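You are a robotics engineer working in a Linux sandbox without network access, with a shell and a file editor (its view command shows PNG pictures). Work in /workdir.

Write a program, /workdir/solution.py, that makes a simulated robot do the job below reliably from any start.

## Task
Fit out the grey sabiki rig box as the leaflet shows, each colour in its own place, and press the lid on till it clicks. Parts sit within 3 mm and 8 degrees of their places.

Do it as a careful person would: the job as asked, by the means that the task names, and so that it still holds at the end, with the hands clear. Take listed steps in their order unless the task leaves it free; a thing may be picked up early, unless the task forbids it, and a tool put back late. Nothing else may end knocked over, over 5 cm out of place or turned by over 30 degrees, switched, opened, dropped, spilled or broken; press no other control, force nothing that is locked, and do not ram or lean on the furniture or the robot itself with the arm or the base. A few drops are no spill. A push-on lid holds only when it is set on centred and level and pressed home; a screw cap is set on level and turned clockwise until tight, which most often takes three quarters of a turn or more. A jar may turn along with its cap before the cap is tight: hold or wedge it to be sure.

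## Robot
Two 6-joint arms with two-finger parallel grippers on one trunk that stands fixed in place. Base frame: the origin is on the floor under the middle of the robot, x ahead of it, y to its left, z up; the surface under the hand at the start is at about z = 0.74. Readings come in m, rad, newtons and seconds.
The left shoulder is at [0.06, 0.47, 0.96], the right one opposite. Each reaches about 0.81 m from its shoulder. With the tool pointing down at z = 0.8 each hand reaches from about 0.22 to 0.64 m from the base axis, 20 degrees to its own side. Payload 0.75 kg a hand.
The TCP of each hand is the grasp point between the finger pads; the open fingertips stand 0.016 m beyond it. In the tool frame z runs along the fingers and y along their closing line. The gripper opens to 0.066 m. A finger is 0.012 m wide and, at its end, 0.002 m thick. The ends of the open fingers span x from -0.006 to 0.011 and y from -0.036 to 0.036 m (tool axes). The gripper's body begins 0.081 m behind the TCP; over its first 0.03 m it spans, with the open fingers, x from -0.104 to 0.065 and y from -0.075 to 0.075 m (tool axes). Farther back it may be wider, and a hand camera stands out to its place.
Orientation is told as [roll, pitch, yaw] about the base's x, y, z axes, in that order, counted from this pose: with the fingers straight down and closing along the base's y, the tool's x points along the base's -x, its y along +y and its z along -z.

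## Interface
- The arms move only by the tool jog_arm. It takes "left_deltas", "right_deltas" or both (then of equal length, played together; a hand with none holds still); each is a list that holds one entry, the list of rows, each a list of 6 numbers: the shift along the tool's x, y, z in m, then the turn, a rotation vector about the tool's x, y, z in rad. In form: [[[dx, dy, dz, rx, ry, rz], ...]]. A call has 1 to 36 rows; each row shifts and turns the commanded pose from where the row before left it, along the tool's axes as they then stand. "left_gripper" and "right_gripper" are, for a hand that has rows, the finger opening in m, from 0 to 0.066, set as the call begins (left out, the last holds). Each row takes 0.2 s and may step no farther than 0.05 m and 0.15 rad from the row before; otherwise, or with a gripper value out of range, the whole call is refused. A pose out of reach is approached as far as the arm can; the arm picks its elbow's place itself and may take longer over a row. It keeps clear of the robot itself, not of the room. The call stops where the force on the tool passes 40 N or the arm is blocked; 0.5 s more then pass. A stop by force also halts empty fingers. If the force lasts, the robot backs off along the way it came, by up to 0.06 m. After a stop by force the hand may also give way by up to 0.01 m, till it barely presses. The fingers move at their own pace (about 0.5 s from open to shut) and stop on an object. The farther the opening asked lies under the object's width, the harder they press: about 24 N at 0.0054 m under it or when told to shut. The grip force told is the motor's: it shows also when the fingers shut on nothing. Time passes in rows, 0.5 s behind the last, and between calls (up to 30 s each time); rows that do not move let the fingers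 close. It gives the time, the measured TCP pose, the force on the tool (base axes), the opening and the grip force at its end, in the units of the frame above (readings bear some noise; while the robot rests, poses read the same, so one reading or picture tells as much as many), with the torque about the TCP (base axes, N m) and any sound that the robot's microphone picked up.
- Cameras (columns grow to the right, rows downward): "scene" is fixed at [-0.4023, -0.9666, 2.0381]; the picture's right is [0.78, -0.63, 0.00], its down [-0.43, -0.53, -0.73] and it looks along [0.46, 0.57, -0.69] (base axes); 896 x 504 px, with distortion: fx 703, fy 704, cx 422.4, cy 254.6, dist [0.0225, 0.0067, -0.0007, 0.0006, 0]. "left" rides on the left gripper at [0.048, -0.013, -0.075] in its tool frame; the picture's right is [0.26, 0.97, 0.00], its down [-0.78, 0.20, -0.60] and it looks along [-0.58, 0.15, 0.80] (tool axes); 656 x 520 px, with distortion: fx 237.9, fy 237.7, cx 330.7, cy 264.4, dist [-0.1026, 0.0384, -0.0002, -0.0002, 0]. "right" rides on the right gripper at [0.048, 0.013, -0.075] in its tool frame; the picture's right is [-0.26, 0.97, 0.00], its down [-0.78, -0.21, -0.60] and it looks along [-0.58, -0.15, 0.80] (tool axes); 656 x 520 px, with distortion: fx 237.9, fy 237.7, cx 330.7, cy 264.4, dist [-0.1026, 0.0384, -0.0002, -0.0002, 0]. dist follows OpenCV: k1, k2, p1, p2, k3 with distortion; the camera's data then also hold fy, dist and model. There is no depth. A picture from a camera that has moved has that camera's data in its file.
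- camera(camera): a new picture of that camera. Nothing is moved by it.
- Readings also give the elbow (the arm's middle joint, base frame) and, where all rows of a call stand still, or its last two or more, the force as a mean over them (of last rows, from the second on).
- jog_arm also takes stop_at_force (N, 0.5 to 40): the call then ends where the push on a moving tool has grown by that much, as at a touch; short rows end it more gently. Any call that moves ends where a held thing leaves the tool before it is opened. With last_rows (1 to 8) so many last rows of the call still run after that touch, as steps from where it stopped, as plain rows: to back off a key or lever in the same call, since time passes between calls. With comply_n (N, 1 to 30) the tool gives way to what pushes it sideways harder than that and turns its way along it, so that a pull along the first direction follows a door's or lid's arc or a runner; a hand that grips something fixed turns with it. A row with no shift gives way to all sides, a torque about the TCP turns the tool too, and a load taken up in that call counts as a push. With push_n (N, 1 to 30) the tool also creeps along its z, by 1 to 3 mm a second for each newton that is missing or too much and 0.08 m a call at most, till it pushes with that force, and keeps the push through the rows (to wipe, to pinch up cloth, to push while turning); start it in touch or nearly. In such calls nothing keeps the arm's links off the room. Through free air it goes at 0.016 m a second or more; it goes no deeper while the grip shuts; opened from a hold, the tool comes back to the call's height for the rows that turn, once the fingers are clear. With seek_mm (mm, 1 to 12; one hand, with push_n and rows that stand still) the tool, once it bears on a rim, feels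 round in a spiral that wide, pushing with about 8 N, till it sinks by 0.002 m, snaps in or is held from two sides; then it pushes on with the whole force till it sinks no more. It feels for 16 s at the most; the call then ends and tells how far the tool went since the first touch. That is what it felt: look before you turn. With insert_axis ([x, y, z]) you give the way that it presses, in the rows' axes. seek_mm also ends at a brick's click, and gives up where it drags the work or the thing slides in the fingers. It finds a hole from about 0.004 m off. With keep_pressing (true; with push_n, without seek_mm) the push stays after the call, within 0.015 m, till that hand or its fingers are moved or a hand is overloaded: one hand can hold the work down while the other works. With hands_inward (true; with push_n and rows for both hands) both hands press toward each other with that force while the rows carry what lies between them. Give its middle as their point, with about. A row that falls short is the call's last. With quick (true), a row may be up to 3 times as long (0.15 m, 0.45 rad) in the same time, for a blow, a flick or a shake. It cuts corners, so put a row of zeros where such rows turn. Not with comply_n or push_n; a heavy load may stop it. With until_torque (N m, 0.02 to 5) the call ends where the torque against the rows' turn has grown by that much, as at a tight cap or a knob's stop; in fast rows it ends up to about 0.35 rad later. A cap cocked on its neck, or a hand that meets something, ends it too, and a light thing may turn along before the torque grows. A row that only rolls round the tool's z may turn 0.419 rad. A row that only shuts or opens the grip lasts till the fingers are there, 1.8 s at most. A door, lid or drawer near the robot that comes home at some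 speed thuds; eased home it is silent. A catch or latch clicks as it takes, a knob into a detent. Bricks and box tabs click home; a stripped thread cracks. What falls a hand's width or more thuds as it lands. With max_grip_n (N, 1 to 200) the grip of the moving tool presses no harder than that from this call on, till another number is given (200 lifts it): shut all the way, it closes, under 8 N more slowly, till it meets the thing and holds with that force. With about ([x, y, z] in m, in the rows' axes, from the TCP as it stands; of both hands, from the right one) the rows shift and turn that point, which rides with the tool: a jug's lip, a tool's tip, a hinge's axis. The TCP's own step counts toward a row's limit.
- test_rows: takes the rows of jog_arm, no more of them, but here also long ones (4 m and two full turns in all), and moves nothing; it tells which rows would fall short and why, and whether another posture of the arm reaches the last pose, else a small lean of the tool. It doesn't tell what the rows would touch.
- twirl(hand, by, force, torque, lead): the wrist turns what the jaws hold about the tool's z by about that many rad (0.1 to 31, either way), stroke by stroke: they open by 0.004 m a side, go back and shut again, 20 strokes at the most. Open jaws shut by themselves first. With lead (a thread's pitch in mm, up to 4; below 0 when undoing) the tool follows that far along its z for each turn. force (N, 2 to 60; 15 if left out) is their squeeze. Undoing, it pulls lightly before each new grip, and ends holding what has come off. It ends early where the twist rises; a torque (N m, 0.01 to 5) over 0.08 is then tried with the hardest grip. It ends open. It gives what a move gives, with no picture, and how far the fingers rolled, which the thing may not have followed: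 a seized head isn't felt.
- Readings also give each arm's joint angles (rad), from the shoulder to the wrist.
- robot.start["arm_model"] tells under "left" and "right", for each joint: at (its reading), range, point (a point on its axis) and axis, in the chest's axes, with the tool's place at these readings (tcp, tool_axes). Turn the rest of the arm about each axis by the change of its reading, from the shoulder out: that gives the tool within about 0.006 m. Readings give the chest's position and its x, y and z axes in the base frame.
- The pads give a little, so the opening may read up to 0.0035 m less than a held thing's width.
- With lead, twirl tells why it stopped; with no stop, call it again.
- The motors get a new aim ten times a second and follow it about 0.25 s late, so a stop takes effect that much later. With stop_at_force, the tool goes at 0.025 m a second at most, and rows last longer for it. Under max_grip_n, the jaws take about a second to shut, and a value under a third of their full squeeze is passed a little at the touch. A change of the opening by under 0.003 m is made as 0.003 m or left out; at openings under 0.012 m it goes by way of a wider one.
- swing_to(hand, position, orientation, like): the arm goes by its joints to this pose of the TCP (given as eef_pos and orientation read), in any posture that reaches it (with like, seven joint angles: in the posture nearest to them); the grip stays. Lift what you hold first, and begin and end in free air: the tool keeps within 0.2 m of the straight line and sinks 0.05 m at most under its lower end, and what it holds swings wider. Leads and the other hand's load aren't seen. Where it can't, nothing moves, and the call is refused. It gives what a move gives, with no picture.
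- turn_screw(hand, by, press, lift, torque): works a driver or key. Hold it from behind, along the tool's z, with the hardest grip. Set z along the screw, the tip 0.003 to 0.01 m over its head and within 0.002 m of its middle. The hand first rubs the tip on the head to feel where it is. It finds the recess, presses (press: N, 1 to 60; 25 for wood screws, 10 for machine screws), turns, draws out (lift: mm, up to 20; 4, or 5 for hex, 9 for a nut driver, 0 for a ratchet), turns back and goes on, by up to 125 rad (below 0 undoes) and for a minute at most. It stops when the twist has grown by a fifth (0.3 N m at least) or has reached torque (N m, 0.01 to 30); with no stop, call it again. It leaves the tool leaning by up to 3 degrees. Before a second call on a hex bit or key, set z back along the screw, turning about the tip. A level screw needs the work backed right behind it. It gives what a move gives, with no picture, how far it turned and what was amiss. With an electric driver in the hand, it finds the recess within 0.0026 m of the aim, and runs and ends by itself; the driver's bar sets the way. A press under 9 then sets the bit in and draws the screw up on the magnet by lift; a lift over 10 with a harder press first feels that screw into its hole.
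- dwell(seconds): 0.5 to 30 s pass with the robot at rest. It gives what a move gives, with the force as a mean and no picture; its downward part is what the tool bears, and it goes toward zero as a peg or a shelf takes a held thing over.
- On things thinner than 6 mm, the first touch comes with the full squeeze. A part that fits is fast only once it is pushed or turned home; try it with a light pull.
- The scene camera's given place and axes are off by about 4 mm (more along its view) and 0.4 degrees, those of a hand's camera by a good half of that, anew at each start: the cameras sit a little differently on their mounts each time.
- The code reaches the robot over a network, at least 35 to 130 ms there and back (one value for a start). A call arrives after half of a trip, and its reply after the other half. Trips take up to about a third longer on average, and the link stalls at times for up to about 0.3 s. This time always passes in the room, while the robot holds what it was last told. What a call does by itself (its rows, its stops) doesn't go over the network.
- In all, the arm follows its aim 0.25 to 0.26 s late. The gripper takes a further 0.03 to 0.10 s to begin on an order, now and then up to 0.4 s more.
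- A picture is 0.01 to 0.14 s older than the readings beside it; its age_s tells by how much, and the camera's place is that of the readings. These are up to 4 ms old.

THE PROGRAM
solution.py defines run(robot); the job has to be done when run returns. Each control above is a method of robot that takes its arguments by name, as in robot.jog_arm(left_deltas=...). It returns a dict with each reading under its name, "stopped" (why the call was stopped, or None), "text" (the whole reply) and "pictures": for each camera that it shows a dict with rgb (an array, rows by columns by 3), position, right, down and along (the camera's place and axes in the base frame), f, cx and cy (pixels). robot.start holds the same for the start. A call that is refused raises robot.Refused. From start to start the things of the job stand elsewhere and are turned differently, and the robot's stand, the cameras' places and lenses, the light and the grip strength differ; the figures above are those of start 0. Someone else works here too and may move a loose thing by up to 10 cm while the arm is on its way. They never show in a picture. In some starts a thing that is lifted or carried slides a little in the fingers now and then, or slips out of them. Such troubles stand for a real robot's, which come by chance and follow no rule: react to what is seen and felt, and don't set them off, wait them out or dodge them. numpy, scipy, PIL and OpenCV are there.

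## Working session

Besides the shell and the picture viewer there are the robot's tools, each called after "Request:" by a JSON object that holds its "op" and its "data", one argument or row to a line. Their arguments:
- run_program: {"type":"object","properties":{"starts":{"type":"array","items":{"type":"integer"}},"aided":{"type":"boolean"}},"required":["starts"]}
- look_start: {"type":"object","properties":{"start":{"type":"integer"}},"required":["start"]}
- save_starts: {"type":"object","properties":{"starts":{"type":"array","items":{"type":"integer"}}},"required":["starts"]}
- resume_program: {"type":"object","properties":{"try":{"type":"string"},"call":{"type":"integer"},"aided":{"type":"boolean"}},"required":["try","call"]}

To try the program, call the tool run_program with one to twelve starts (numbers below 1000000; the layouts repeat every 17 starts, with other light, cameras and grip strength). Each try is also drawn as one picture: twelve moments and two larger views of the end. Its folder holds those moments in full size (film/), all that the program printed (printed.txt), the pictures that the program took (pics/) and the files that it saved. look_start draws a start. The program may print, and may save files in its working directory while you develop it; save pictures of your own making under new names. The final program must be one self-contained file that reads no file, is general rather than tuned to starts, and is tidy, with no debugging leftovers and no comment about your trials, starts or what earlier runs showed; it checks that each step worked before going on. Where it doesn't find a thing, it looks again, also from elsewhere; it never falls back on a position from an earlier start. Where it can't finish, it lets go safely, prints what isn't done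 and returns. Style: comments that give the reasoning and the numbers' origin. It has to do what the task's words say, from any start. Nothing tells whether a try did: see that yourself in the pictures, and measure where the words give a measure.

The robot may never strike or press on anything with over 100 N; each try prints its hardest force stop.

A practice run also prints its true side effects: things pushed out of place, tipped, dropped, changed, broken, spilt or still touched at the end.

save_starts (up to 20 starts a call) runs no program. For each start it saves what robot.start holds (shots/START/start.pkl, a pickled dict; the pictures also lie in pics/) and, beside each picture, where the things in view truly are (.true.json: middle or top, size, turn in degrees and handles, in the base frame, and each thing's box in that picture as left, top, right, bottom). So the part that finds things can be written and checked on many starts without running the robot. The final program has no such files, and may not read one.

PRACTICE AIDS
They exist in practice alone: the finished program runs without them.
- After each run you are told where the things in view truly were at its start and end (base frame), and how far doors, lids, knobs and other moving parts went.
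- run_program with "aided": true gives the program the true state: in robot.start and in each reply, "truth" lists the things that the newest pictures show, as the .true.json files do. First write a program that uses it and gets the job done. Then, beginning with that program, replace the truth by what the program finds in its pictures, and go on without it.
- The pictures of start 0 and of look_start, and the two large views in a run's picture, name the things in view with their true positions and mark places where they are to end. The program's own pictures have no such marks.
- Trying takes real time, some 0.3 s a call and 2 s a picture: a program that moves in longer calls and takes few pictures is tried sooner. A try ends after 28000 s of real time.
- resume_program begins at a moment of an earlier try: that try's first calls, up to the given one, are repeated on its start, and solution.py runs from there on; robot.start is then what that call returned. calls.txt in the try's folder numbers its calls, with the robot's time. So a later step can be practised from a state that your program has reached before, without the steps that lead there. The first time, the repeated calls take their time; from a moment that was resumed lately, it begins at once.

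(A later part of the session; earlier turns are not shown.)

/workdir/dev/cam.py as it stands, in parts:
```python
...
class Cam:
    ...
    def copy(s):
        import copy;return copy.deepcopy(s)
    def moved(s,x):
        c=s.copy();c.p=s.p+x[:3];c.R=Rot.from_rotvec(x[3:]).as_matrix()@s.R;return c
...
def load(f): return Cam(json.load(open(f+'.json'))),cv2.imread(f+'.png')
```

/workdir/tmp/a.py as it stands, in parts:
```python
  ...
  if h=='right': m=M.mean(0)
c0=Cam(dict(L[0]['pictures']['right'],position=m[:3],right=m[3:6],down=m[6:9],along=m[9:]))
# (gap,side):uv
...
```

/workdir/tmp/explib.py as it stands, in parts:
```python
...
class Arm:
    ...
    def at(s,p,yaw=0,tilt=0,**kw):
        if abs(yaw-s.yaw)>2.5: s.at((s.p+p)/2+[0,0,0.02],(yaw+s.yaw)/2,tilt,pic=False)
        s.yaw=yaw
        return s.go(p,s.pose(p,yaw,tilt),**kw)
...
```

```bash
cd /workdir; mkdir -p src; cat > src/10_geom.py <<'E'
import itertools

import cv2
import numpy as np
from scipy.spatial.transform import Rotation

# ------------------------------------------------------------------ poses
# Lengths are millimetres and poses are 4 x 4 matrices throughout.

X, Y, Z = np.eye(3)
DEG = np.pi / 180


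def unit(v):
    v = np.asarray(v, float)
    return v / np.maximum(np.linalg.norm(v, axis=-1, keepdims=True), 1e-12)


def rotation(vector):
    angle = np.linalg.norm(vector)
    if angle < 1e-12:
        return np.eye(3)
    x, y, z = np.asarray(vector) / angle
    k = np.array([[0, -z, y], [z, 0, -x], [-y, x, 0]])
    return np.eye(3) + np.sin(angle) * k + (1 - np.cos(angle)) * k @ k


def rotvec(matrix):
    return Rotation.from_matrix(matrix[:3, :3]).as_rotvec()


def pose(position=(0, 0, 0), axes=np.eye(3)):
    result = np.eye(4)
    result[:3, :3], result[:3, 3] = axes, position
    return result


def turn(vector):
    return pose(axes=rotation(vector))


def inverse(t):
    return pose(-t[:3, :3].T @ t[:3, 3], t[:3, :3].T)


def carry(t, points):
    return np.asarray(points, float) @ t[:3, :3].T + t[:3, 3]


def squared_up(axes):
    u, _, vt = np.linalg.svd(axes)
    return u @ vt


def nudged(t, step):
    """The pose shifted by step[:3] and turned about its own origin by step[3:], both in outer axes."""
    return pose(t[:3, 3] + step[:3], rotation(step[3:]) @ t[:3, :3])


def difference(a, b):
    """The step that nudges pose b onto pose a."""
    return np.r_[a[:3, 3] - b[:3, 3], rotvec(a[:3, :3] @ b[:3, :3].T)]


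def raised(t, height):
    return pose(t[:3, 3] + height * Z, t[:3, :3])


def spread(shift, angle, axes=np.eye(3)):
    """Covariance of a step from standard deviations (mm, degrees) along the given axes."""
    sd = np.r_[np.broadcast_to(shift, 3), np.broadcast_to(angle, 3) * DEG]
    both = np.kron(np.eye(2), axes[:3, :3])
    return both @ np.diag(sd ** 2) @ both.T


# ------------------------------------------------------------------ shapes

class Solid:
    """A convex solid lofted through rings of corners, with points strewn along its edges."""

    SPACING = 1.5

    def __init__(self, rings, colour, smooth=False, drawn=True):
        v = np.array(rings, float)
        k, n = v.shape[:2]
        w = np.roll(v, -1, 1)
        sides = np.cross(w[1:] - v[:-1], v[1:] - w[:-1]).reshape(-1, 3)
        caps = np.cross(v[[0, -1]], w[[0, -1]]).sum(1)
        normals = unit(np.vstack([sides, caps]))
        on_face = np.vstack([((v[1:] + w[1:] + v[:-1] + w[:-1]) / 4).reshape(-1, 3), v[[0, -1]].mean(1)])
        self.corners = v.reshape(-1, 3)
        self.centre = self.corners.mean(0)
        self.radius = np.linalg.norm(self.corners - self.centre, axis=1).max()
        self.normals = normals * np.sign(((on_face - self.centre) * normals).sum(1))[:, None]
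        self.offsets = (self.normals * on_face).sum(1)
        self.colour, self.drawn = np.array(colour, float), drawn

        side = np.arange((k - 1) * n).reshape(k - 1, n)
        layers = np.vstack([np.full(n, side.size), side, np.full(n, side.size + 1)])
        start = np.vstack([v.reshape(-1, 3), v[:-1].reshape(-1, 3)])
        run = np.vstack([w.reshape(-1, 3), v[1:].reshape(-1, 3)]) - start
        faces = np.array([np.r_[layers[:-1].ravel(), side.ravel()],
                          np.r_[layers[1:].ravel(), np.roll(side, 1, 1).ravel()]])
        # The facets of a round solid meet in edges that show only as its outline.
        sharp = np.r_[np.ones(k * n, bool), np.full(side.size, not smooth)]
        length = np.linalg.norm(run, axis=1)
        # Rounded to whole millimetres first, so that equal edges get equal counts.
        count = np.where(length < 0.3, 0, np.ceil(np.round(length + 0.26) / self.SPACING).clip(1)).astype(int)
        count = getattr(Solid, 'freeze', lambda c: c)(count)
        edge = np.repeat(np.arange(len(run)), count)
        share = (np.arange(len(edge)) - np.repeat(np.cumsum(count) - count, count) + 0.5) / count[edge]
        self.edge_points = start[edge] + share[:, None] * run[edge]
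        self.edge_runs = run[edge] / count[edge, None]
        self.edge_normals = self.normals[faces[:, edge]]
        self.edge_sharp = sharp[edge]


def block(xs, ys, zs, colour, **options):
    ring = [(xs[0], ys[0]), (xs[1], ys[0]), (xs[1], ys[1]), (xs[0], ys[1])]
    return Solid([[(x, y, z) for x, y in ring] for z in zs], colour, **options)


def lathe(profile, colour, at=(0, 0), facets=32):
    """A solid of revolution about z; the profile is a list of (radius, z)."""
    angles = np.arange(facets) * 2 * np.pi / facets
    grow = 2 / (1 + np.cos(np.pi / facets))      # the facets straddle the true circle
    return Solid([np.c_[at[0] + r * grow * np.cos(angles), at[1] + r * grow * np.sin(angles), np.full(facets, z)]
                  for r, z in profile], colour, smooth=True)


def spot(radius, at, z, colour):
    """A round mark on a level face: a screw head, or the mouth of a hole."""
    return lathe([(radius, z - 1), (radius, z + 0.05)], colour, at, facets=24)


class Shape:
    """A rigid group of solids."""

    def __init__(self, solids):
        self.solids = solids
        drawn = [s for s in solids if s.drawn]
        self.points = np.vstack([s.edge_points for s in drawn])
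        self.runs = np.vstack([s.edge_runs for s in drawn])
        self.normals = np.concatenate([s.edge_normals for s in drawn], 1)
        self.sharp = np.concatenate([s.edge_sharp for s in drawn])
        self.lots = np.arange(len(self.points)) * 0.618034 % 1     # evenly spread, for thinning out
        self.centres = np.array([s.centre for s in solids])
        self.radii = np.array([s.radius for s in solids])
        self.corners = np.vstack([s.corners for s in solids])
        self.radius = np.linalg.norm(self.corners, axis=1).max()


class Body:
    """A shape at a pose."""

    def __init__(self, shape, where=np.eye(4)):
        self.shape, self.pose = shape, where


def cast(bodies, eye, rays):
    """Distance, shaded colour and body index of what each unit ray from the eye meets first."""
    depth = np.full(len(rays), np.inf)
    colour = np.tile(np.array(BACKGROUND, float), (len(rays), 1))
    owner = np.full(len(rays), -1)
    for index, body in enumerate(bodies):
        shape, origin, local = body.shape, carry(inverse(body.pose), eye), rays @ body.pose[:3, :3]
        toward = shape.centres - origin
        ahead = toward @ local.T
        near = (ahead ** 2 >= ((toward ** 2).sum(1) - shape.radii ** 2)[:, None]) & (ahead > -shape.radii[:, None])
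        for solid, candidates in zip(shape.solids, near):
            rows = np.flatnonzero(candidates)
            if not len(rows):
                continue
            slope = solid.normals @ local[rows].T
            reach = (solid.offsets - solid.normals @ origin)[:, None] / np.where(slope == 0, 1e-12, slope)
            entries = np.where(slope < 0, reach, -np.inf)
            entry = entries.max(0)
            hit = (entry > 0) & (entry < np.where(slope < 0, np.inf, reach).min(0)) & (entry < depth[rows])
            rows = rows[hit]
            up = solid.normals[entries[:, hit].argmax(0)] @ body.pose[2, :3]
            depth[rows], owner[rows] = entry[hit], index
            # The light comes from above: upright faces show about 0.65 of a level face's brightness.
            colour[rows] = solid.colour * (0.65 + 0.35 * up.clip(-0.4, 1))[:, None]
    return depth, colour, owner


E
cat > src/20_vision.py <<'E'
# ------------------------------------------------------------------ pictures

class View:
    """A picture with its lens and the pose of its camera (columns: right, down, along)."""

    def __init__(self, picture):
        self.rgb = np.asarray(picture["rgb"])[:, :, :3].astype(np.float32)
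        self.size = np.array(self.rgb.shape[1::-1])
        self.focal = np.array([picture["f"], picture.get("fy", picture["f"])])
        self.middle = np.array([picture["cx"], picture["cy"]])
        self.lens = np.array(picture.get("dist", np.zeros(5)), float)
        axes = np.array([picture["right"], picture["down"], picture["along"]], float).T
        self.told = pose(1000 * np.array(picture["position"]), squared_up(axes))
        self.pose = self.told
        self._slopes = {}

    @property
    def eye(self):
        return self.pose[:3, 3]

    def _distort(self, flat):
        k1, k2, p1, p2, k3 = self.lens
        x, y = flat[..., 0], flat[..., 1]
        r = x * x + y * y
        gain = 1 + r * (k1 + r * (k2 + r * k3))
        return np.stack([x * gain + 2 * p1 * x * y + p2 * (r + 2 * x * x),
                         y * gain + p1 * (r + 2 * y * y) + 2 * p2 * x * y], -1)

    def pixels(self, points):
        local = (points - self.eye) @ self.pose[:3, :3]
        return self._distort(local[..., :2] / np.maximum(local[..., 2:], 1.0)) * self.focal + self.middle

    def rays(self, pixels):
        seen = (np.asarray(pixels, float) - self.middle) / self.focal
        flat = seen.copy()
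        for _ in range(12):
            flat += 0.8 * (seen - self._distort(flat))
        return unit(np.concatenate([flat, np.ones_like(flat[..., :1])], -1) @ self.pose[:3, :3].T)

    def at_height(self, pixels, z):
        rays = self.rays(pixels)
        return self.eye + rays * (z - self.eye[2]) / np.minimum(rays[..., 2:], -1e-6)

    def shows(self, pixels, margin=3):
        return ((pixels > margin) & (pixels < self.size - 1 - margin)).all(-1)

    def colours(self, pixels):
        return lookup(self.rgb, pixels)

    def slopes(self, blur):
        """Gradients in x and y of the blurred picture, and that picture (9 channels)."""
        if blur not in self._slopes:
            soft = cv2.GaussianBlur(self.rgb, (0, 0), blur)
            self._slopes[blur] = [cv2.Sobel(soft, -1, 1, 0, scale=0.125), cv2.Sobel(soft, -1, 0, 1, scale=0.125), soft]
        return self._slopes[blur]


def lookup(image, pixels):
    """Bilinear samples of an image at pixel positions of any shape."""
    pixels = np.asarray(pixels, np.float32)
    flat = pixels.reshape(-1, 2)
    padded = np.zeros((len(flat) // 512 * 512 + 512, 2), np.float32)
    padded[:len(flat)] = flat
    found = cv2.remap(image, padded.reshape(-1, 512, 2), None, cv2.INTER_LINEAR, borderMode=cv2.BORDER_REPLICATE)
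    return found.reshape(len(padded), -1)[:len(flat)].reshape(pixels.shape[:-1] + image.shape[2:])


DARK = 12.0     # grey levels added before ratios are taken, so that grain in the shadows is no edge


class Edges:
    """The visible edge points of some bodies, each with the change of colour expected across it.

    Colour changes are ratios, so they hold under any brightness and colour cast.
    """

    def __init__(self, view, bodies, others, most=1200, side=1.2, shun=()):
        points, runs, lots, source = [], [], [], []
        for index, body in enumerate(bodies):
            shape = body.shape
            facing = ((carry(inverse(body.pose), view.eye) - shape.points) * shape.normals).sum(-1) > 0
            rows = np.flatnonzero((facing[0] != facing[1]) | (facing[0] & shape.sharp))
            points.append(carry(body.pose, shape.points[rows]))
            runs.append(shape.runs[rows] @ body.pose[:3, :3].T)
            lots.append(shape.lots[rows])
            source.append(np.c_[np.full(len(rows), index), rows])
        points, runs, lots, source = map(np.concatenate, (points, runs, lots, source))
        pixels = view.pixels(points)
        along = view.pixels(points + runs) - pixels
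        length = np.linalg.norm(along, axis=1)
        inside = view.shows(pixels) & ((points - view.eye) @ view.pose[:3, 2] > 10)
        # About one point in 2 px is all that holds news; about half of those picked turn out hidden.
        pitch = max(2.0, np.minimum(length[inside], 8).sum() / (2 * most))
        rows = np.flatnonzero(inside & (lots < length / pitch))
        everything = list(bodies) + list(others) + list(shun)
        distance = np.linalg.norm(points[rows] - view.eye, axis=1)
        rows = rows[cast(everything, view.eye, unit(points[rows] - view.eye))[0] > distance - 0.4]
        across = unit(along[rows])[:, ::-1] * [1, -1]
        _, colour, _ = cast(everything, view.eye, view.rays(
            np.concatenate([pixels[rows] + side * across, pixels[rows] - side * across])))
        change = np.subtract(*np.split(np.log(colour + DARK), 2))
        size = np.linalg.norm(change, axis=1)
        keep = size > 0.12
        if shun:
            # Beside a finger the finger's own outline would be taken for the edge.
            probes = np.concatenate([pixels[rows] + (side + 3) * across, pixels[rows] - (side + 3) * across])
            keep &= (cast(shun, view.eye, view.rays(probes))[2] < 0).reshape(2, -1).all(0)
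        rows = rows[keep]
        self.points, self.runs, self.source = points[rows], runs[rows], source[rows]
        self.change, self.size = unit(change[keep]), size[keep]

    def __len__(self):
        return len(self.points)

    def in_picture(self, view, motion, pivot):
        """Pixels, their derivatives by a step about the pivot, and the directions across the edges."""
        points = carry(motion, self.points)
        pixels = view.pixels(points)
        by_shift = np.stack([view.pixels(points + 0.1 * axis) - pixels for axis in (X, Y, Z)], -1) / 0.1
        by_turn = np.cross((points - pivot)[:, None], by_shift)
        across = unit(np.einsum("nij,nj->ni", by_shift, self.runs @ motion[:3, :3].T))[:, ::-1] * [1, -1]
        return pixels, np.concatenate([by_shift, by_turn], -1), across

    def response(self, view, pixels, across, blur):
        """How much the picture at pixels (points x trials x 2) looks like each edge, from 0 to 1, and the raw slope."""
        gx, gy, soft = (lookup(image, pixels) for image in view.slopes(blur))
        nx, ny = across.T.astype(np.float32)[:, :, None, None]
        slope = gx * nx + gy * ny
        change = self.change[:, :, None].astype(np.float32)
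        scale = 2.5 * np.hypot(blur, 0.8) / (soft + DARK)       # from the slope at a blurred step to its height
        height = slope * scale
        wanted = (height @ change)[..., 0]
        total = (height ** 2 + ((gy * nx - gx * ny) * scale) ** 2).sum(-1)
        # An edge of another direction or another colour change counts for little.
        strength = np.maximum(wanted, 0) ** 3 / (total + 1e-4)
        half = np.minimum(0.25 * self.size, 0.25)[:, None]
        return strength ** 2 / (strength ** 2 + half ** 2) * view.shows(pixels, 1), (slope @ change)[..., 0]

    def candidates(self, view, pixels, across, reach, blur):
        """Offsets (px) and strengths of the three best edges within reach across each point."""
        pitch = max(1.0, blur / 1.5)
        offsets = np.arange(-np.ceil(reach / pitch) - 1, np.ceil(reach / pitch) + 2) * pitch
        strength, slope = self.response(view, pixels[:, None] + offsets[:, None] * across[:, None], across, blur)
        before, here, after = slope[:, :-2], slope[:, 1:-1], slope[:, 2:]
        strength = strength[:, 1:-1] * ((here > before) & (here >= after))
        place = offsets[1:-1] + 0.5 * pitch * (before - after) / np.minimum(before + after - 2 * here, -1e-6)
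        best = np.argsort(-strength, axis=1)[:, :3]
        return np.take_along_axis(place, best, 1).clip(-99, 99), np.take_along_axis(strength, best, 1)


class Match:
    """Outcome of a fit: the pose, its covariance, and the share of the expected edges that was seen."""

    def __init__(self, where, cov, score, count):
        self.pose, self.cov, self.score, self.count = where, cov, score, count


def rough_steps(view, edges, pivot, cov, blurs, keep):
    """The best few steps from a random search within the covariance, narrowed down blur by blur."""
    random = np.random.default_rng(0)
    values, vectors = np.linalg.eigh(cov)
    root = vectors * np.sqrt(values.clip(0))
    pixels, slopes, across = edges.in_picture(view, np.eye(4), pivot)
    moves = (slopes @ root).astype(np.float32)
    sway = np.sqrt((moves ** 2).sum(1).mean(0)) + 1e-6          # px moved per standard deviation
    trials = random.normal(size=(900, 6))
    trials[0] = 0
    for blur in blurs:
        places = pixels[:, None].astype(np.float32) + (moves @ trials.T.astype(np.float32)).transpose(0, 2, 1)
        score = edges.response(view, places, across, blur)[0].mean(0) - 0.004 * (trials ** 2).sum(1)
        ranked = trials[np.argsort(-score)]
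        best = []
        for trial in ranked[:200]:
            if len(best) < 6 and all(np.linalg.norm((trial - b) * sway) > 1.5 * blur for b in best):
                best.append(trial)
        jitter = random.normal(size=(len(best), 60, 6)) * np.minimum(0.6 * blur / sway, 0.6)
        jitter[:, 0] = 0
        trials = (np.array(best)[:, None] + jitter).reshape(-1, 6)
    return [root @ b for b in best[:keep]]


def refine(view, edges, frame, step, cov, reaches, prior=None):
    """Fit the pose of a frame that carries the edges, starting a step away from it."""
    information = np.linalg.inv(cov)
    prior = frame if prior is None else prior
    now = nudged(frame, step)
    normal, score = information, 0.0
    if len(edges) < 8:
        return Match(now, cov, score, len(edges))
    for reach in reaches:
        pixels, slopes, across = edges.in_picture(view, now @ inverse(frame), now[:3, 3])
        jacobian = np.einsum("ni,nij->nj", across, slopes)
        place, strength = edges.candidates(view, pixels, across, reach, 0.8 if reach < 7 else 1.5)
        off, step = difference(now, prior), np.zeros(6)
        for width in np.geomspace(reach / 2, max(reach / 5, 0.7), 6):
            miss = place - (jacobian @ step)[:, None]
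            weight = strength * np.exp(-0.5 * (miss / width) ** 2)
            weight /= weight.sum(1, keepdims=True) + 0.25
            # Neighbouring points share their errors: together they count as 1 px each, not a fraction.
            scale = 1 / max(width, 1.0) ** 2
            normal = information + scale * jacobian.T @ (weight.sum(1)[:, None] * jacobian)
            step = np.linalg.solve(normal, scale * jacobian.T @ (weight * place).sum(1) - information @ off)
        score = (strength * np.exp(-0.5 * (place - (jacobian @ step)[:, None]) ** 2)).max(1).mean()
        now = nudged(now, step)
    return Match(now, np.linalg.inv(normal), score, len(edges))


def sway_px(view, edges, pivot, cov):
    """How far the edges may lie off in the picture (root mean square, px)."""
    slopes = edges.in_picture(view, np.eye(4), pivot)[1]
    return np.sqrt(np.einsum("nij,jk,nik->n", slopes, cov, slopes).mean())


def align(view, bodies, others, frame, cov, shun=(), most=1000):
    """Match of the frame that carries the bodies; the bodies themselves are left where they are."""
    edges = Edges(view, bodies, others, most // 2, shun=shun)
    if len(edges) < 8:
        return Match(frame, cov, 0.0, 0)
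    sway = sway_px(view, edges, frame[:3, 3], cov)
    steps = [np.zeros(6)]
    if sway > 3:
        blurs = [blur for blur in (8.0, 5.0, 3.0, 1.5) if blur < sway / 2.5] or [1.5]
        coarse = Edges(view, bodies, others, 200, side=max(blurs[0] / 1.5, 1.2), shun=shun)
        if len(coarse) >= 8:
            steps += rough_steps(view, coarse, frame[:3, 3], cov, blurs + [1.5], 3)
    reaches = (8, 4) if sway > 3 else (5,)
    best = max((refine(view, edges, frame, step, cov, reaches) for step in steps), key=lambda m: m.score)
    return best


def fit_body(view, body, others, cov, shun=()):
    """Match of one body near its pose."""
    rough = align(view, [body], others, body.pose, cov, shun)
    edges = Edges(view, [Body(body.shape, rough.pose)], others, shun=shun)
    return refine(view, edges, rough.pose, np.zeros(6), cov, (4, 2.5), prior=body.pose)


def fit_camera(view, bodies, others, frame, cov, shun=()):
    """Correct the view's pose by bodies that are known to stand still.

    The camera rides on the frame, as do the shunned bodies (the fingers and what they hold);
    all are moved. Returns the match of the frame.
    """
    def ride(world_motion):
        back = inverse(world_motion)
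        view.pose = back @ view.pose
        for body in shun:
            body.pose = back @ body.pose
        return back

    now = ride(align(view, bodies, others, frame, cov, shun).pose @ inverse(frame)) @ frame
    edges = Edges(view, bodies, others, 1500, shun=shun)
    match = refine(view, edges, now, np.zeros(6), cov, (4, 2.5), prior=now @ inverse(frame) @ now)
    match.pose = ride(match.pose @ inverse(now)) @ now
    return match


E
cat > dev/model0.py <<'E'
BACKGROUND=(150,140,130);TABLE=(108,122,98);BOARD=(222,176,122);GREY=(100,98,96);FLOOR=(72,70,68);WOOD=(178,126,80);BRASS=(235,195,110);BLACK=(30,27,25)
D=dict(bx0=-197,bx1=101,by0=-380,by1=374,
 hx=53,hy=115,sh=16.2,lx=50.8,ly=112.3,lix=48.2,liy=109.7,lz=23,fl=3,
 r_in=8.2,r_top=9.2,r_out=11,r_z=16,r_c=12,r_x0=-5,
 gx=-12.5,g_in=1.9,g_top=2.7,g_out=4.4,g_z=9,g_c=6,
 s1=5.5,s2=-70.5,s_in=1.9,s_top=2.7,s_out=4.6,s_z=14.5,s_c=11,s_x1=-15,
 rx=-32,ry1=-16,ry2=-48.3,ro=14.5,ri=12,rz=14.5,
 e1=104.5,e1z=14.5,e2=-106,e2z=14.5,p_y=106,p_z=21,
 c_w=12,c_l=25,c_z=8.3,c_g=0.4,c_s=16,c_r=3,
 wx=-15,w_y0=134,w_y1=372,w_hx=32,w_ix=27,w_z=18,w_in=8.2,w_out=12,w_rz=18,
 kx=-155,ky=250,k_hx=14,k_hy=81,k_z=10,
 dx=-140,d_hx=17,d_in=2,d_out=7,d_z=10,
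 ldx=80,ld_y=80,ld_h=15,ld_in=2,ld_out=7,ld_z=10,ld_c=-250)
def rib(axis,at,side,run,near,top,far,z0,zc,z1,colour):
    prof=[(near,z0),(far,z0),(far,z1),(top,z1),(near,zc)]
    return Solid([[((r,at+side*u,z) if axis=='x' else (at+side*u,r,z)) for u,z in prof] for r in run],colour)
def kit(D):
    d=type('D',(),D)
    S=[block((-245,500),(-900,700),(-40,-18),TABLE,drawn=False),block((d.bx0,d.bx1),(d.by0,d.by1),(-18,0),BOARD)]
    S.append(block((-d.lix,d.lix),(-d.liy,d.liy),(0,d.fl),FLOOR,drawn=False))
    for s in(-1,1):
        S+=[block((s*d.lix,s*d.hx),(-d.hy,d.hy),(0,d.sh),GREY),block((-d.hx,d.hx),(s*d.liy,s*d.hy),(0,d.sh),GREY),
            block((s*d.lix,s*d.lx),(-d.ly,d.ly),(d.sh,d.lz),GREY),block((-d.lx,d.lx),(s*d.liy,s*d.ly),(d.sh,d.lz),GREY)]
        S+=[rib('x',y,s,(d.r_x0,d.lix),d.r_in,d.r_top,d.r_out,d.fl,d.r_c,d.r_z,GREY) for y in range(-90,91,30)]
        S.append(rib('y',d.gx,s,(-d.liy,d.liy),d.g_in,d.g_top,d.g_out,d.fl,d.g_c,d.g_z,GREY))
        S+=[rib('y',d.gx,s,(e*d.p_y,e*d.liy),d.g_in,d.g_top,d.g_out,d.fl,d.p_z-3,d.p_z,GREY) for e in(-1,1)]
        S+=[rib('x',y,s,(-d.lix,d.s_x1),d.s_in,d.s_top,d.s_out,d.fl,d.s_c,d.s_z,GREY) for y in(d.s1,d.s2)]
        a,b=d.hx+d.c_g,d.hy+d.c_g
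        S+=[block((s*a,s*(a+d.c_w)),(-d.c_l,d.c_l),(0,d.c_z),WOOD),block((-d.c_l,d.c_l),(s*b,s*(b+d.c_w)),(0,d.c_z),WOOD)]
        for e in(-1,1): S+=[spot(d.c_r,(s*(a+d.c_w/2),e*d.c_s),d.c_z,BRASS),spot(d.c_r,(e*d.c_s,s*(b+d.c_w/2)),d.c_z,BRASS)]
        S.append(block((d.wx+s*d.w_ix,d.wx+s*d.w_hx),(253-d.w_out-102,253+d.w_out+102),(0,d.w_z),WOOD))
        S+=[block((d.wx-d.w_ix,d.wx+d.w_ix),(y+s*d.w_in,y+s*d.w_out),(0,d.w_rz),WOOD) for y in range(151,356,34)]
        S+=[block((d.dx-d.d_hx,d.dx+d.d_hx),(y+s*d.d_in,y+s*d.d_out),(0,d.d_z),WOOD) for y in(-20,-65)]
        S+=[block((d.ldx+s*d.ld_in,d.ldx+s*d.ld_out),(d.ld_c+e*d.ld_y-d.ld_h,d.ld_c+e*d.ld_y+d.ld_h),(0,d.ld_z),WOOD) for e in(-1,1)]
    for y in(d.ry1,d.ry2): S+=[lathe([(d.ro,d.fl),(d.ro,d.rz)],GREY,(d.rx,y)),spot(d.ri,(d.rx,y),d.rz,(60,58,56))]
    S+=[block((-d.lix,d.gx-d.g_out),(d.e1,d.liy),(d.fl,d.e1z),GREY),block((-d.lix,d.gx-d.g_out),(d.e2,-d.liy),(d.fl,d.e2z),GREY)]
    S.append(block((d.kx-d.k_hx,d.kx+d.k_hx),(d.ky-d.k_hy,d.ky+d.k_hy),(0,d.k_z),WOOD))
    return Shape(S)
def finger(s):
    def ring(z,x0,x1,y0,y1): return [(x0,s*y0,z),(x1,s*y0,z),(x1,s*y1,z),(x0,s*y1,z)]
    return Shape([Solid([ring(17.3,-1,7.3,0,2.6),ring(-52,-27,22.2,7.4,30.3)],BLACK),
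      Solid([ring(-38,-20,19,5.5,26),ring(-50,-26,28,6,33),ring(-85,-26,28,6,33)],BLACK,drawn=False)])
FING={s:finger(s) for s in(-1,1)}
def fingers(tool,gap): return [Body(FING[s],tool@pose((0,s*gap/2,0))) for s in(-1,1)]
WCOL=dict(yellow=(225,190,45),blue=(40,85,165),red=(190,45,40),purple=(115,65,160),green=(50,135,65),orange=(235,115,40),teal=(25,130,130))
P=dict(w_r=26.3,w_t=7.5,w_f=3.2,w_core=24.5,t_r=10.6,t_cr=11,t_h=47,t_ch=10)
def winder(c,P): return Shape([lathe([(P['w_r'],s*P['w_f']),(P['w_r'],s*P['w_t'])],c,facets=48) for s in(-1,1)]+[lathe([(P['w_core'],-P['w_f']),(P['w_core'],P['w_f'])],(185,180,160))])
def tube(c,P): return Shape([lathe([(P['t_r'],0),(P['t_r'],P['t_h']-P['t_ch'])],c),lathe([(P['t_cr'],P['t_h']-P['t_ch']),(P['t_cr'],P['t_h'])],c)])
def sinker(r): return Shape([lathe([(r,0),(r,34),(r*.4,39)],(95,92,92))])
WHITE=(240,235,225)
def parts(truth):
    B={}
    for i,(n,c) in enumerate(WCOL.items()): B[n]=Body(winder(c,P),pose((-15,151+34*i,26.3),rotation(X*np.pi/2)))
    for t in truth:
        n=t['name'];p=np.array(t['centre'])*1000-(480,10,758);R=rotation(Z*t['yaw']*DEG)
        if 'sinker' in n and 'rack' not in n: B[n]=Body(sinker(t['size'][0]*500),pose((p[0],p[1],3)))
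        elif 'tube' in n and t['tilt']==0: B[n]=Body(tube((130,205,70) if 'green' in n else (240,130,155),P),pose((p[0],p[1],p[2]-23.3)))
        elif 'rack' in n or 'divider' in n or 'carton' in n:
            h=np.array(t['size'])*500
            B[n+str(round(p[1]))]=Body(Shape([block((-h[0],h[0]),(-h[1],h[1]),(-h[2],h[2]),(225,198,140) if 'rack' in n else WHITE if 'div' in n else (135,85,60))]),pose(p,R))
    return B
E
cat > dev/util.py <<'E'
import sys,pickle,json,glob,os,time
for f in ['src/10_geom.py','src/20_vision.py']: exec(open(f).read())
np.set_printoptions(suppress=True,linewidth=200,precision=2)
R0=np.diag([-1.,1,-1])
def mount(h):
    s=1 if h=='left' else -1
    return pose((47.6,-s*12.6,-74.8),squared_up(np.array([[s*.256,.9667,0],[-.7758,s*.2053,-.5966],[-.5768,s*.1527,.8026]]).T))
def draw(view,edges,sc=2,g=0.7,im=None,col=(0,255,0)):
    if im is None: im=(cv2.resize(view.rgb[:,:,::-1]/255,None,fx=sc,fy=sc,interpolation=cv2.INTER_CUBIC).clip(0,1)**g*255).astype(np.uint8)
    for u in view.pixels(edges.points): 
        x,y=np.round((u+.5)*sc-.5).astype(int);im[max(y,0):y+2,max(x,0):x+2]=col
    return im
def truth(st):
    seen={}
    for c in ['scene','right','left']:
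        for t in json.load(open(f'shots/{st}/pics/000_{c}.true.json'))['things']: seen[(t['name'],tuple(t['centre']))]=t
    return list(seen.values())
E
cat > dev/reg.py <<'E'
exec(open('dev/util.py').read());exec(open('dev/model0.py').read())
if os.path.exists('dev/D.json'): D.update(json.load(open('dev/D.json')))
K=Body(kit(D));print(len(K.shape.points))
run=sys.argv[1];st=int(run.split('start')[1]);B=parts(truth(st))
L=pickle.load(open(f'runs/{run}/log.pkl','rb'));out=[]
W=pose((-480,-10,-758));last={}
for i,r in enumerate(L):
    if not r['pictures']: continue
    h=r['cmd'][0];v=View(r['pictures'][h]);t=time.time()
    told=W@v.told@inverse(mount(h));best=None
    for pri in [np.zeros(6)]+([last[h]] if h in last else []):
        tool=nudged(told,pri);v.pose=tool@mount(h);F=fingers(tool,r[h+'_finger_gap']*1000)
        m=fit_camera(v,[K]+list(B.values()),[],tool,spread(5,2.5),F)
        if best is None or m.score>best.score: best=m
    m=best;e=difference(m.pose,told)
    if m.score>0.3: last[h]=e
    print(i,h[0],'%.2f'%m.score,m.count,e[:3].round(1),(e[3:]/DEG).round(1),'%.1fs'%(time.time()-t))
    out.append(dict(i=i,h=h,tool=m.pose,told=told,score=m.score,r=r,st=st))
pickle.dump(out,open(f'tmp/reg_{run}.pkl','wb'))
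E
export OMP_NUM_THREADS=1 OPENBLAS_NUM_THREADS=1; python3 dev/reg.py 005_start16 > tmp/o16.txt & python3 dev/reg.py 005_start13; wait
```

```text
20694
0 r 0.46 1788 [-5.8  9.7 -0.1] [ 3.  -2.4 -2.8] 1.1s
1 r 0.50 1787 [-6.3  7.9  0.3] [ 3.3 -2.3 -2.9] 0.8s
2 r 0.50 1797 [-7.7  6.7  1.5] [ 3.9 -3.  -2.8] 0.7s
3 r 0.44 1730 [-6.5  7.   5.5] [ 4.4 -0.8 -2.7] 0.8s
4 r 0.43 1162 [-6.   9.6  1.8] [ 3.2 -1.7 -3. ] 0.6s
5 r 0.47 1595 [-5.9  8.7  2.7] [ 4.4 -1.3 -2.9] 0.7s
6 r 0.45 1433 [-5.5  7.7  1.5] [ 4.5 -1.4 -2.9] 0.6s
7 r 0.41 1440 [-0.5  8.4  0.6] [ 3.6 -1.  -2.6] 0.6s
8 r 0.50 1907 [-6.3  9.3  0.5] [ 3.3 -1.6 -2.6] 0.7s
9 r 0.48 1749 [-5.8  9.   0.1] [ 3.6 -1.7 -2.9] 0.7s
10 r 0.52 1808 [-6.3  9.9  0.4] [ 3.8 -1.2 -2.8] 0.6s
12 r 0.50 1551 [-3.9  9.1  5.6] [ 4.4 -0.6 -2.8] 0.6s
13 r 0.48 1647 [-5.1  9.5  5. ] [ 4.7 -0.4 -2.8] 0.7s
14 r 0.50 1605 [-4.8  9.4  5.3] [ 4.8 -0.4 -3. ] 0.7s
15 r 0.53 1531 [-5.4 10.6  2.6] [ 4.2 -1.  -3. ] 0.7s
16 r 0.48 1275 [-7.7 11.4  2.8] [ 4.4 -0.9 -3.3] 0.6s
17 r 0.52 1145 [-7.5 10.7  2.6] [ 4.2 -0.9 -3.3] 0.5s
18 r 0.45 949 [-5.7  8.9  2. ] [ 3.7 -2.1 -3.6] 0.5s
19 r 0.45 739 [-5.8  8.5  3. ] [ 3.1 -2.9 -3.7] 0.4s
20 r 0.46 1738 [-5.2  7.3  0.9] [ 2.  -4.3 -3.2] 0.7s
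21 r 0.55 748 [-5.3  3.9  2.6] [ 3.8 -4.4 -2.7] 0.5s
22 r 0.59 833 [-1.3  5.7  1.7] [ 2.6 -2.8 -3.2] 0.7s
23 r 0.56 1438 [ 3.3  4.8 -3. ] [ 2.6  0.7 -3. ] 0.6s
24 r 0.56 801 [ 5.4  6.7 -8. ] [-1.8 -0.7 -4.5] 0.6s
26 r 0.49 1788 [-2.1  7.6  2.3] [ 2.5 -3.  -3.3] 0.6s
27 r 0.49 1810 [-1.7  7.2  2.3] [ 2.5 -2.8 -3.3] 0.6s
28 r 0.50 1800 [-2.5  7.3  2.6] [ 2.5 -2.9 -3.3] 0.6s
29 r 0.50 1789 [-1.7  7.   2.4] [ 2.6 -2.7 -3.3] 0.6s
30 r 0.50 1796 [-1.9  7.   2.5] [ 2.6 -2.7 -3.3] 0.6s
31 r 0.51 1757 [-1.   6.2  1.8] [ 2.8 -2.4 -3.4] 0.6s
33 l 0.38 1003 [1.9 0.4 2.7] [-2.   2.2  1.1] 0.2s
34 l 0.37 960 [1.5 2.  2. ] [-2.2  2.3  1.2] 0.5s
35 l 0.35 936 [3.4 1.  2.9] [-2.4  2.3  1.2] 0.4s
36 l 0.39 1244 [-0.8 -1.5  4.9] [-2.5  2.9  1.1] 0.5s
38 l 0.31 1258 [-0.1 -0.4  7.3] [1.  3.  0.9] 0.5s
39 l 0.37 1714 [-0.3  2.7 -1.4] [-2.3  2.1  0.7] 0.7s
40 l 0.34 1404 [4.6 0.9 0. ] [-3.6  2.   0.3] 0.6s
41 l 0.44 1557 [ 3.   1.8 -1.6] [-3.3  2.5 -0.8] 0.6s
42 l 0.37 1558 [ 2.1 -1.8 -0.4] [-3.5  3.1  0.2] 0.5s
43 l 0.43 1762 [ 1.8  0.1 -0.8] [-3.9  3.5 -0.6] 0.5s
44 l 0.47 1788 [ 0.3  0.4 -0.9] [-3.5  2.9 -1.1] 0.7s
45 l 0.40 1308 [ 2.4 -0.2 -0.1] [-2.9  3.  -0.7] 0.7s
46 l 0.47 1679 [ 2.9  2.1 -0.6] [-2.4  2.7 -1.6] 0.8s
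47 l 0.39 1395 [ 5.3  2.8 -2.2] [-3.5  6.  -0.9] 0.7s
48 l 0.46 1448 [ 0.1  4.  -0.9] [-2.8  3.3 -0.9] 0.5s
49 l 0.48 778 [2.6 1.4 1.8] [-1.5  3.7  0.2] 0.4s
50 l 0.49 1403 [0.3 4.2 1.5] [-2.   4.   0.1] 0.6s
52 l 0.43 1653 [-0.2  4.  -0.5] [-2.8  3.1 -0.2] 0.8s
53 l 0.47 1680 [-0.5  3.7 -1. ] [-2.8  3.3 -0.4] 0.7s
54 l 0.38 1456 [-0.1  1.9  0.9] [-1.8  2.2  0.7] 0.6s
57 l 0.44 1657 [ 4.9 -2.7  4.5] [-3.   2.6 -0.2] 0.6s
58 l 0.42 1713 [ 4.6 -2.7  4.7] [-2.9  2.5 -0.2] 0.5s
59 l 0.42 1736 [ 4.3 -2.6  5. ] [-2.9  2.4 -0.2] 0.6s
60 l 0.43 1747 [ 3.8 -2.6  4.8] [-2.9  2.3 -0.2] 0.6s
61 l 0.45 1736 [ 2.9 -3.   5.4] [-2.7  2.  -0.2] 0.7s
62 l 0.47 1746 [ 2.8 -2.9  5.3] [-2.7  2.  -0.2] 0.8s
```

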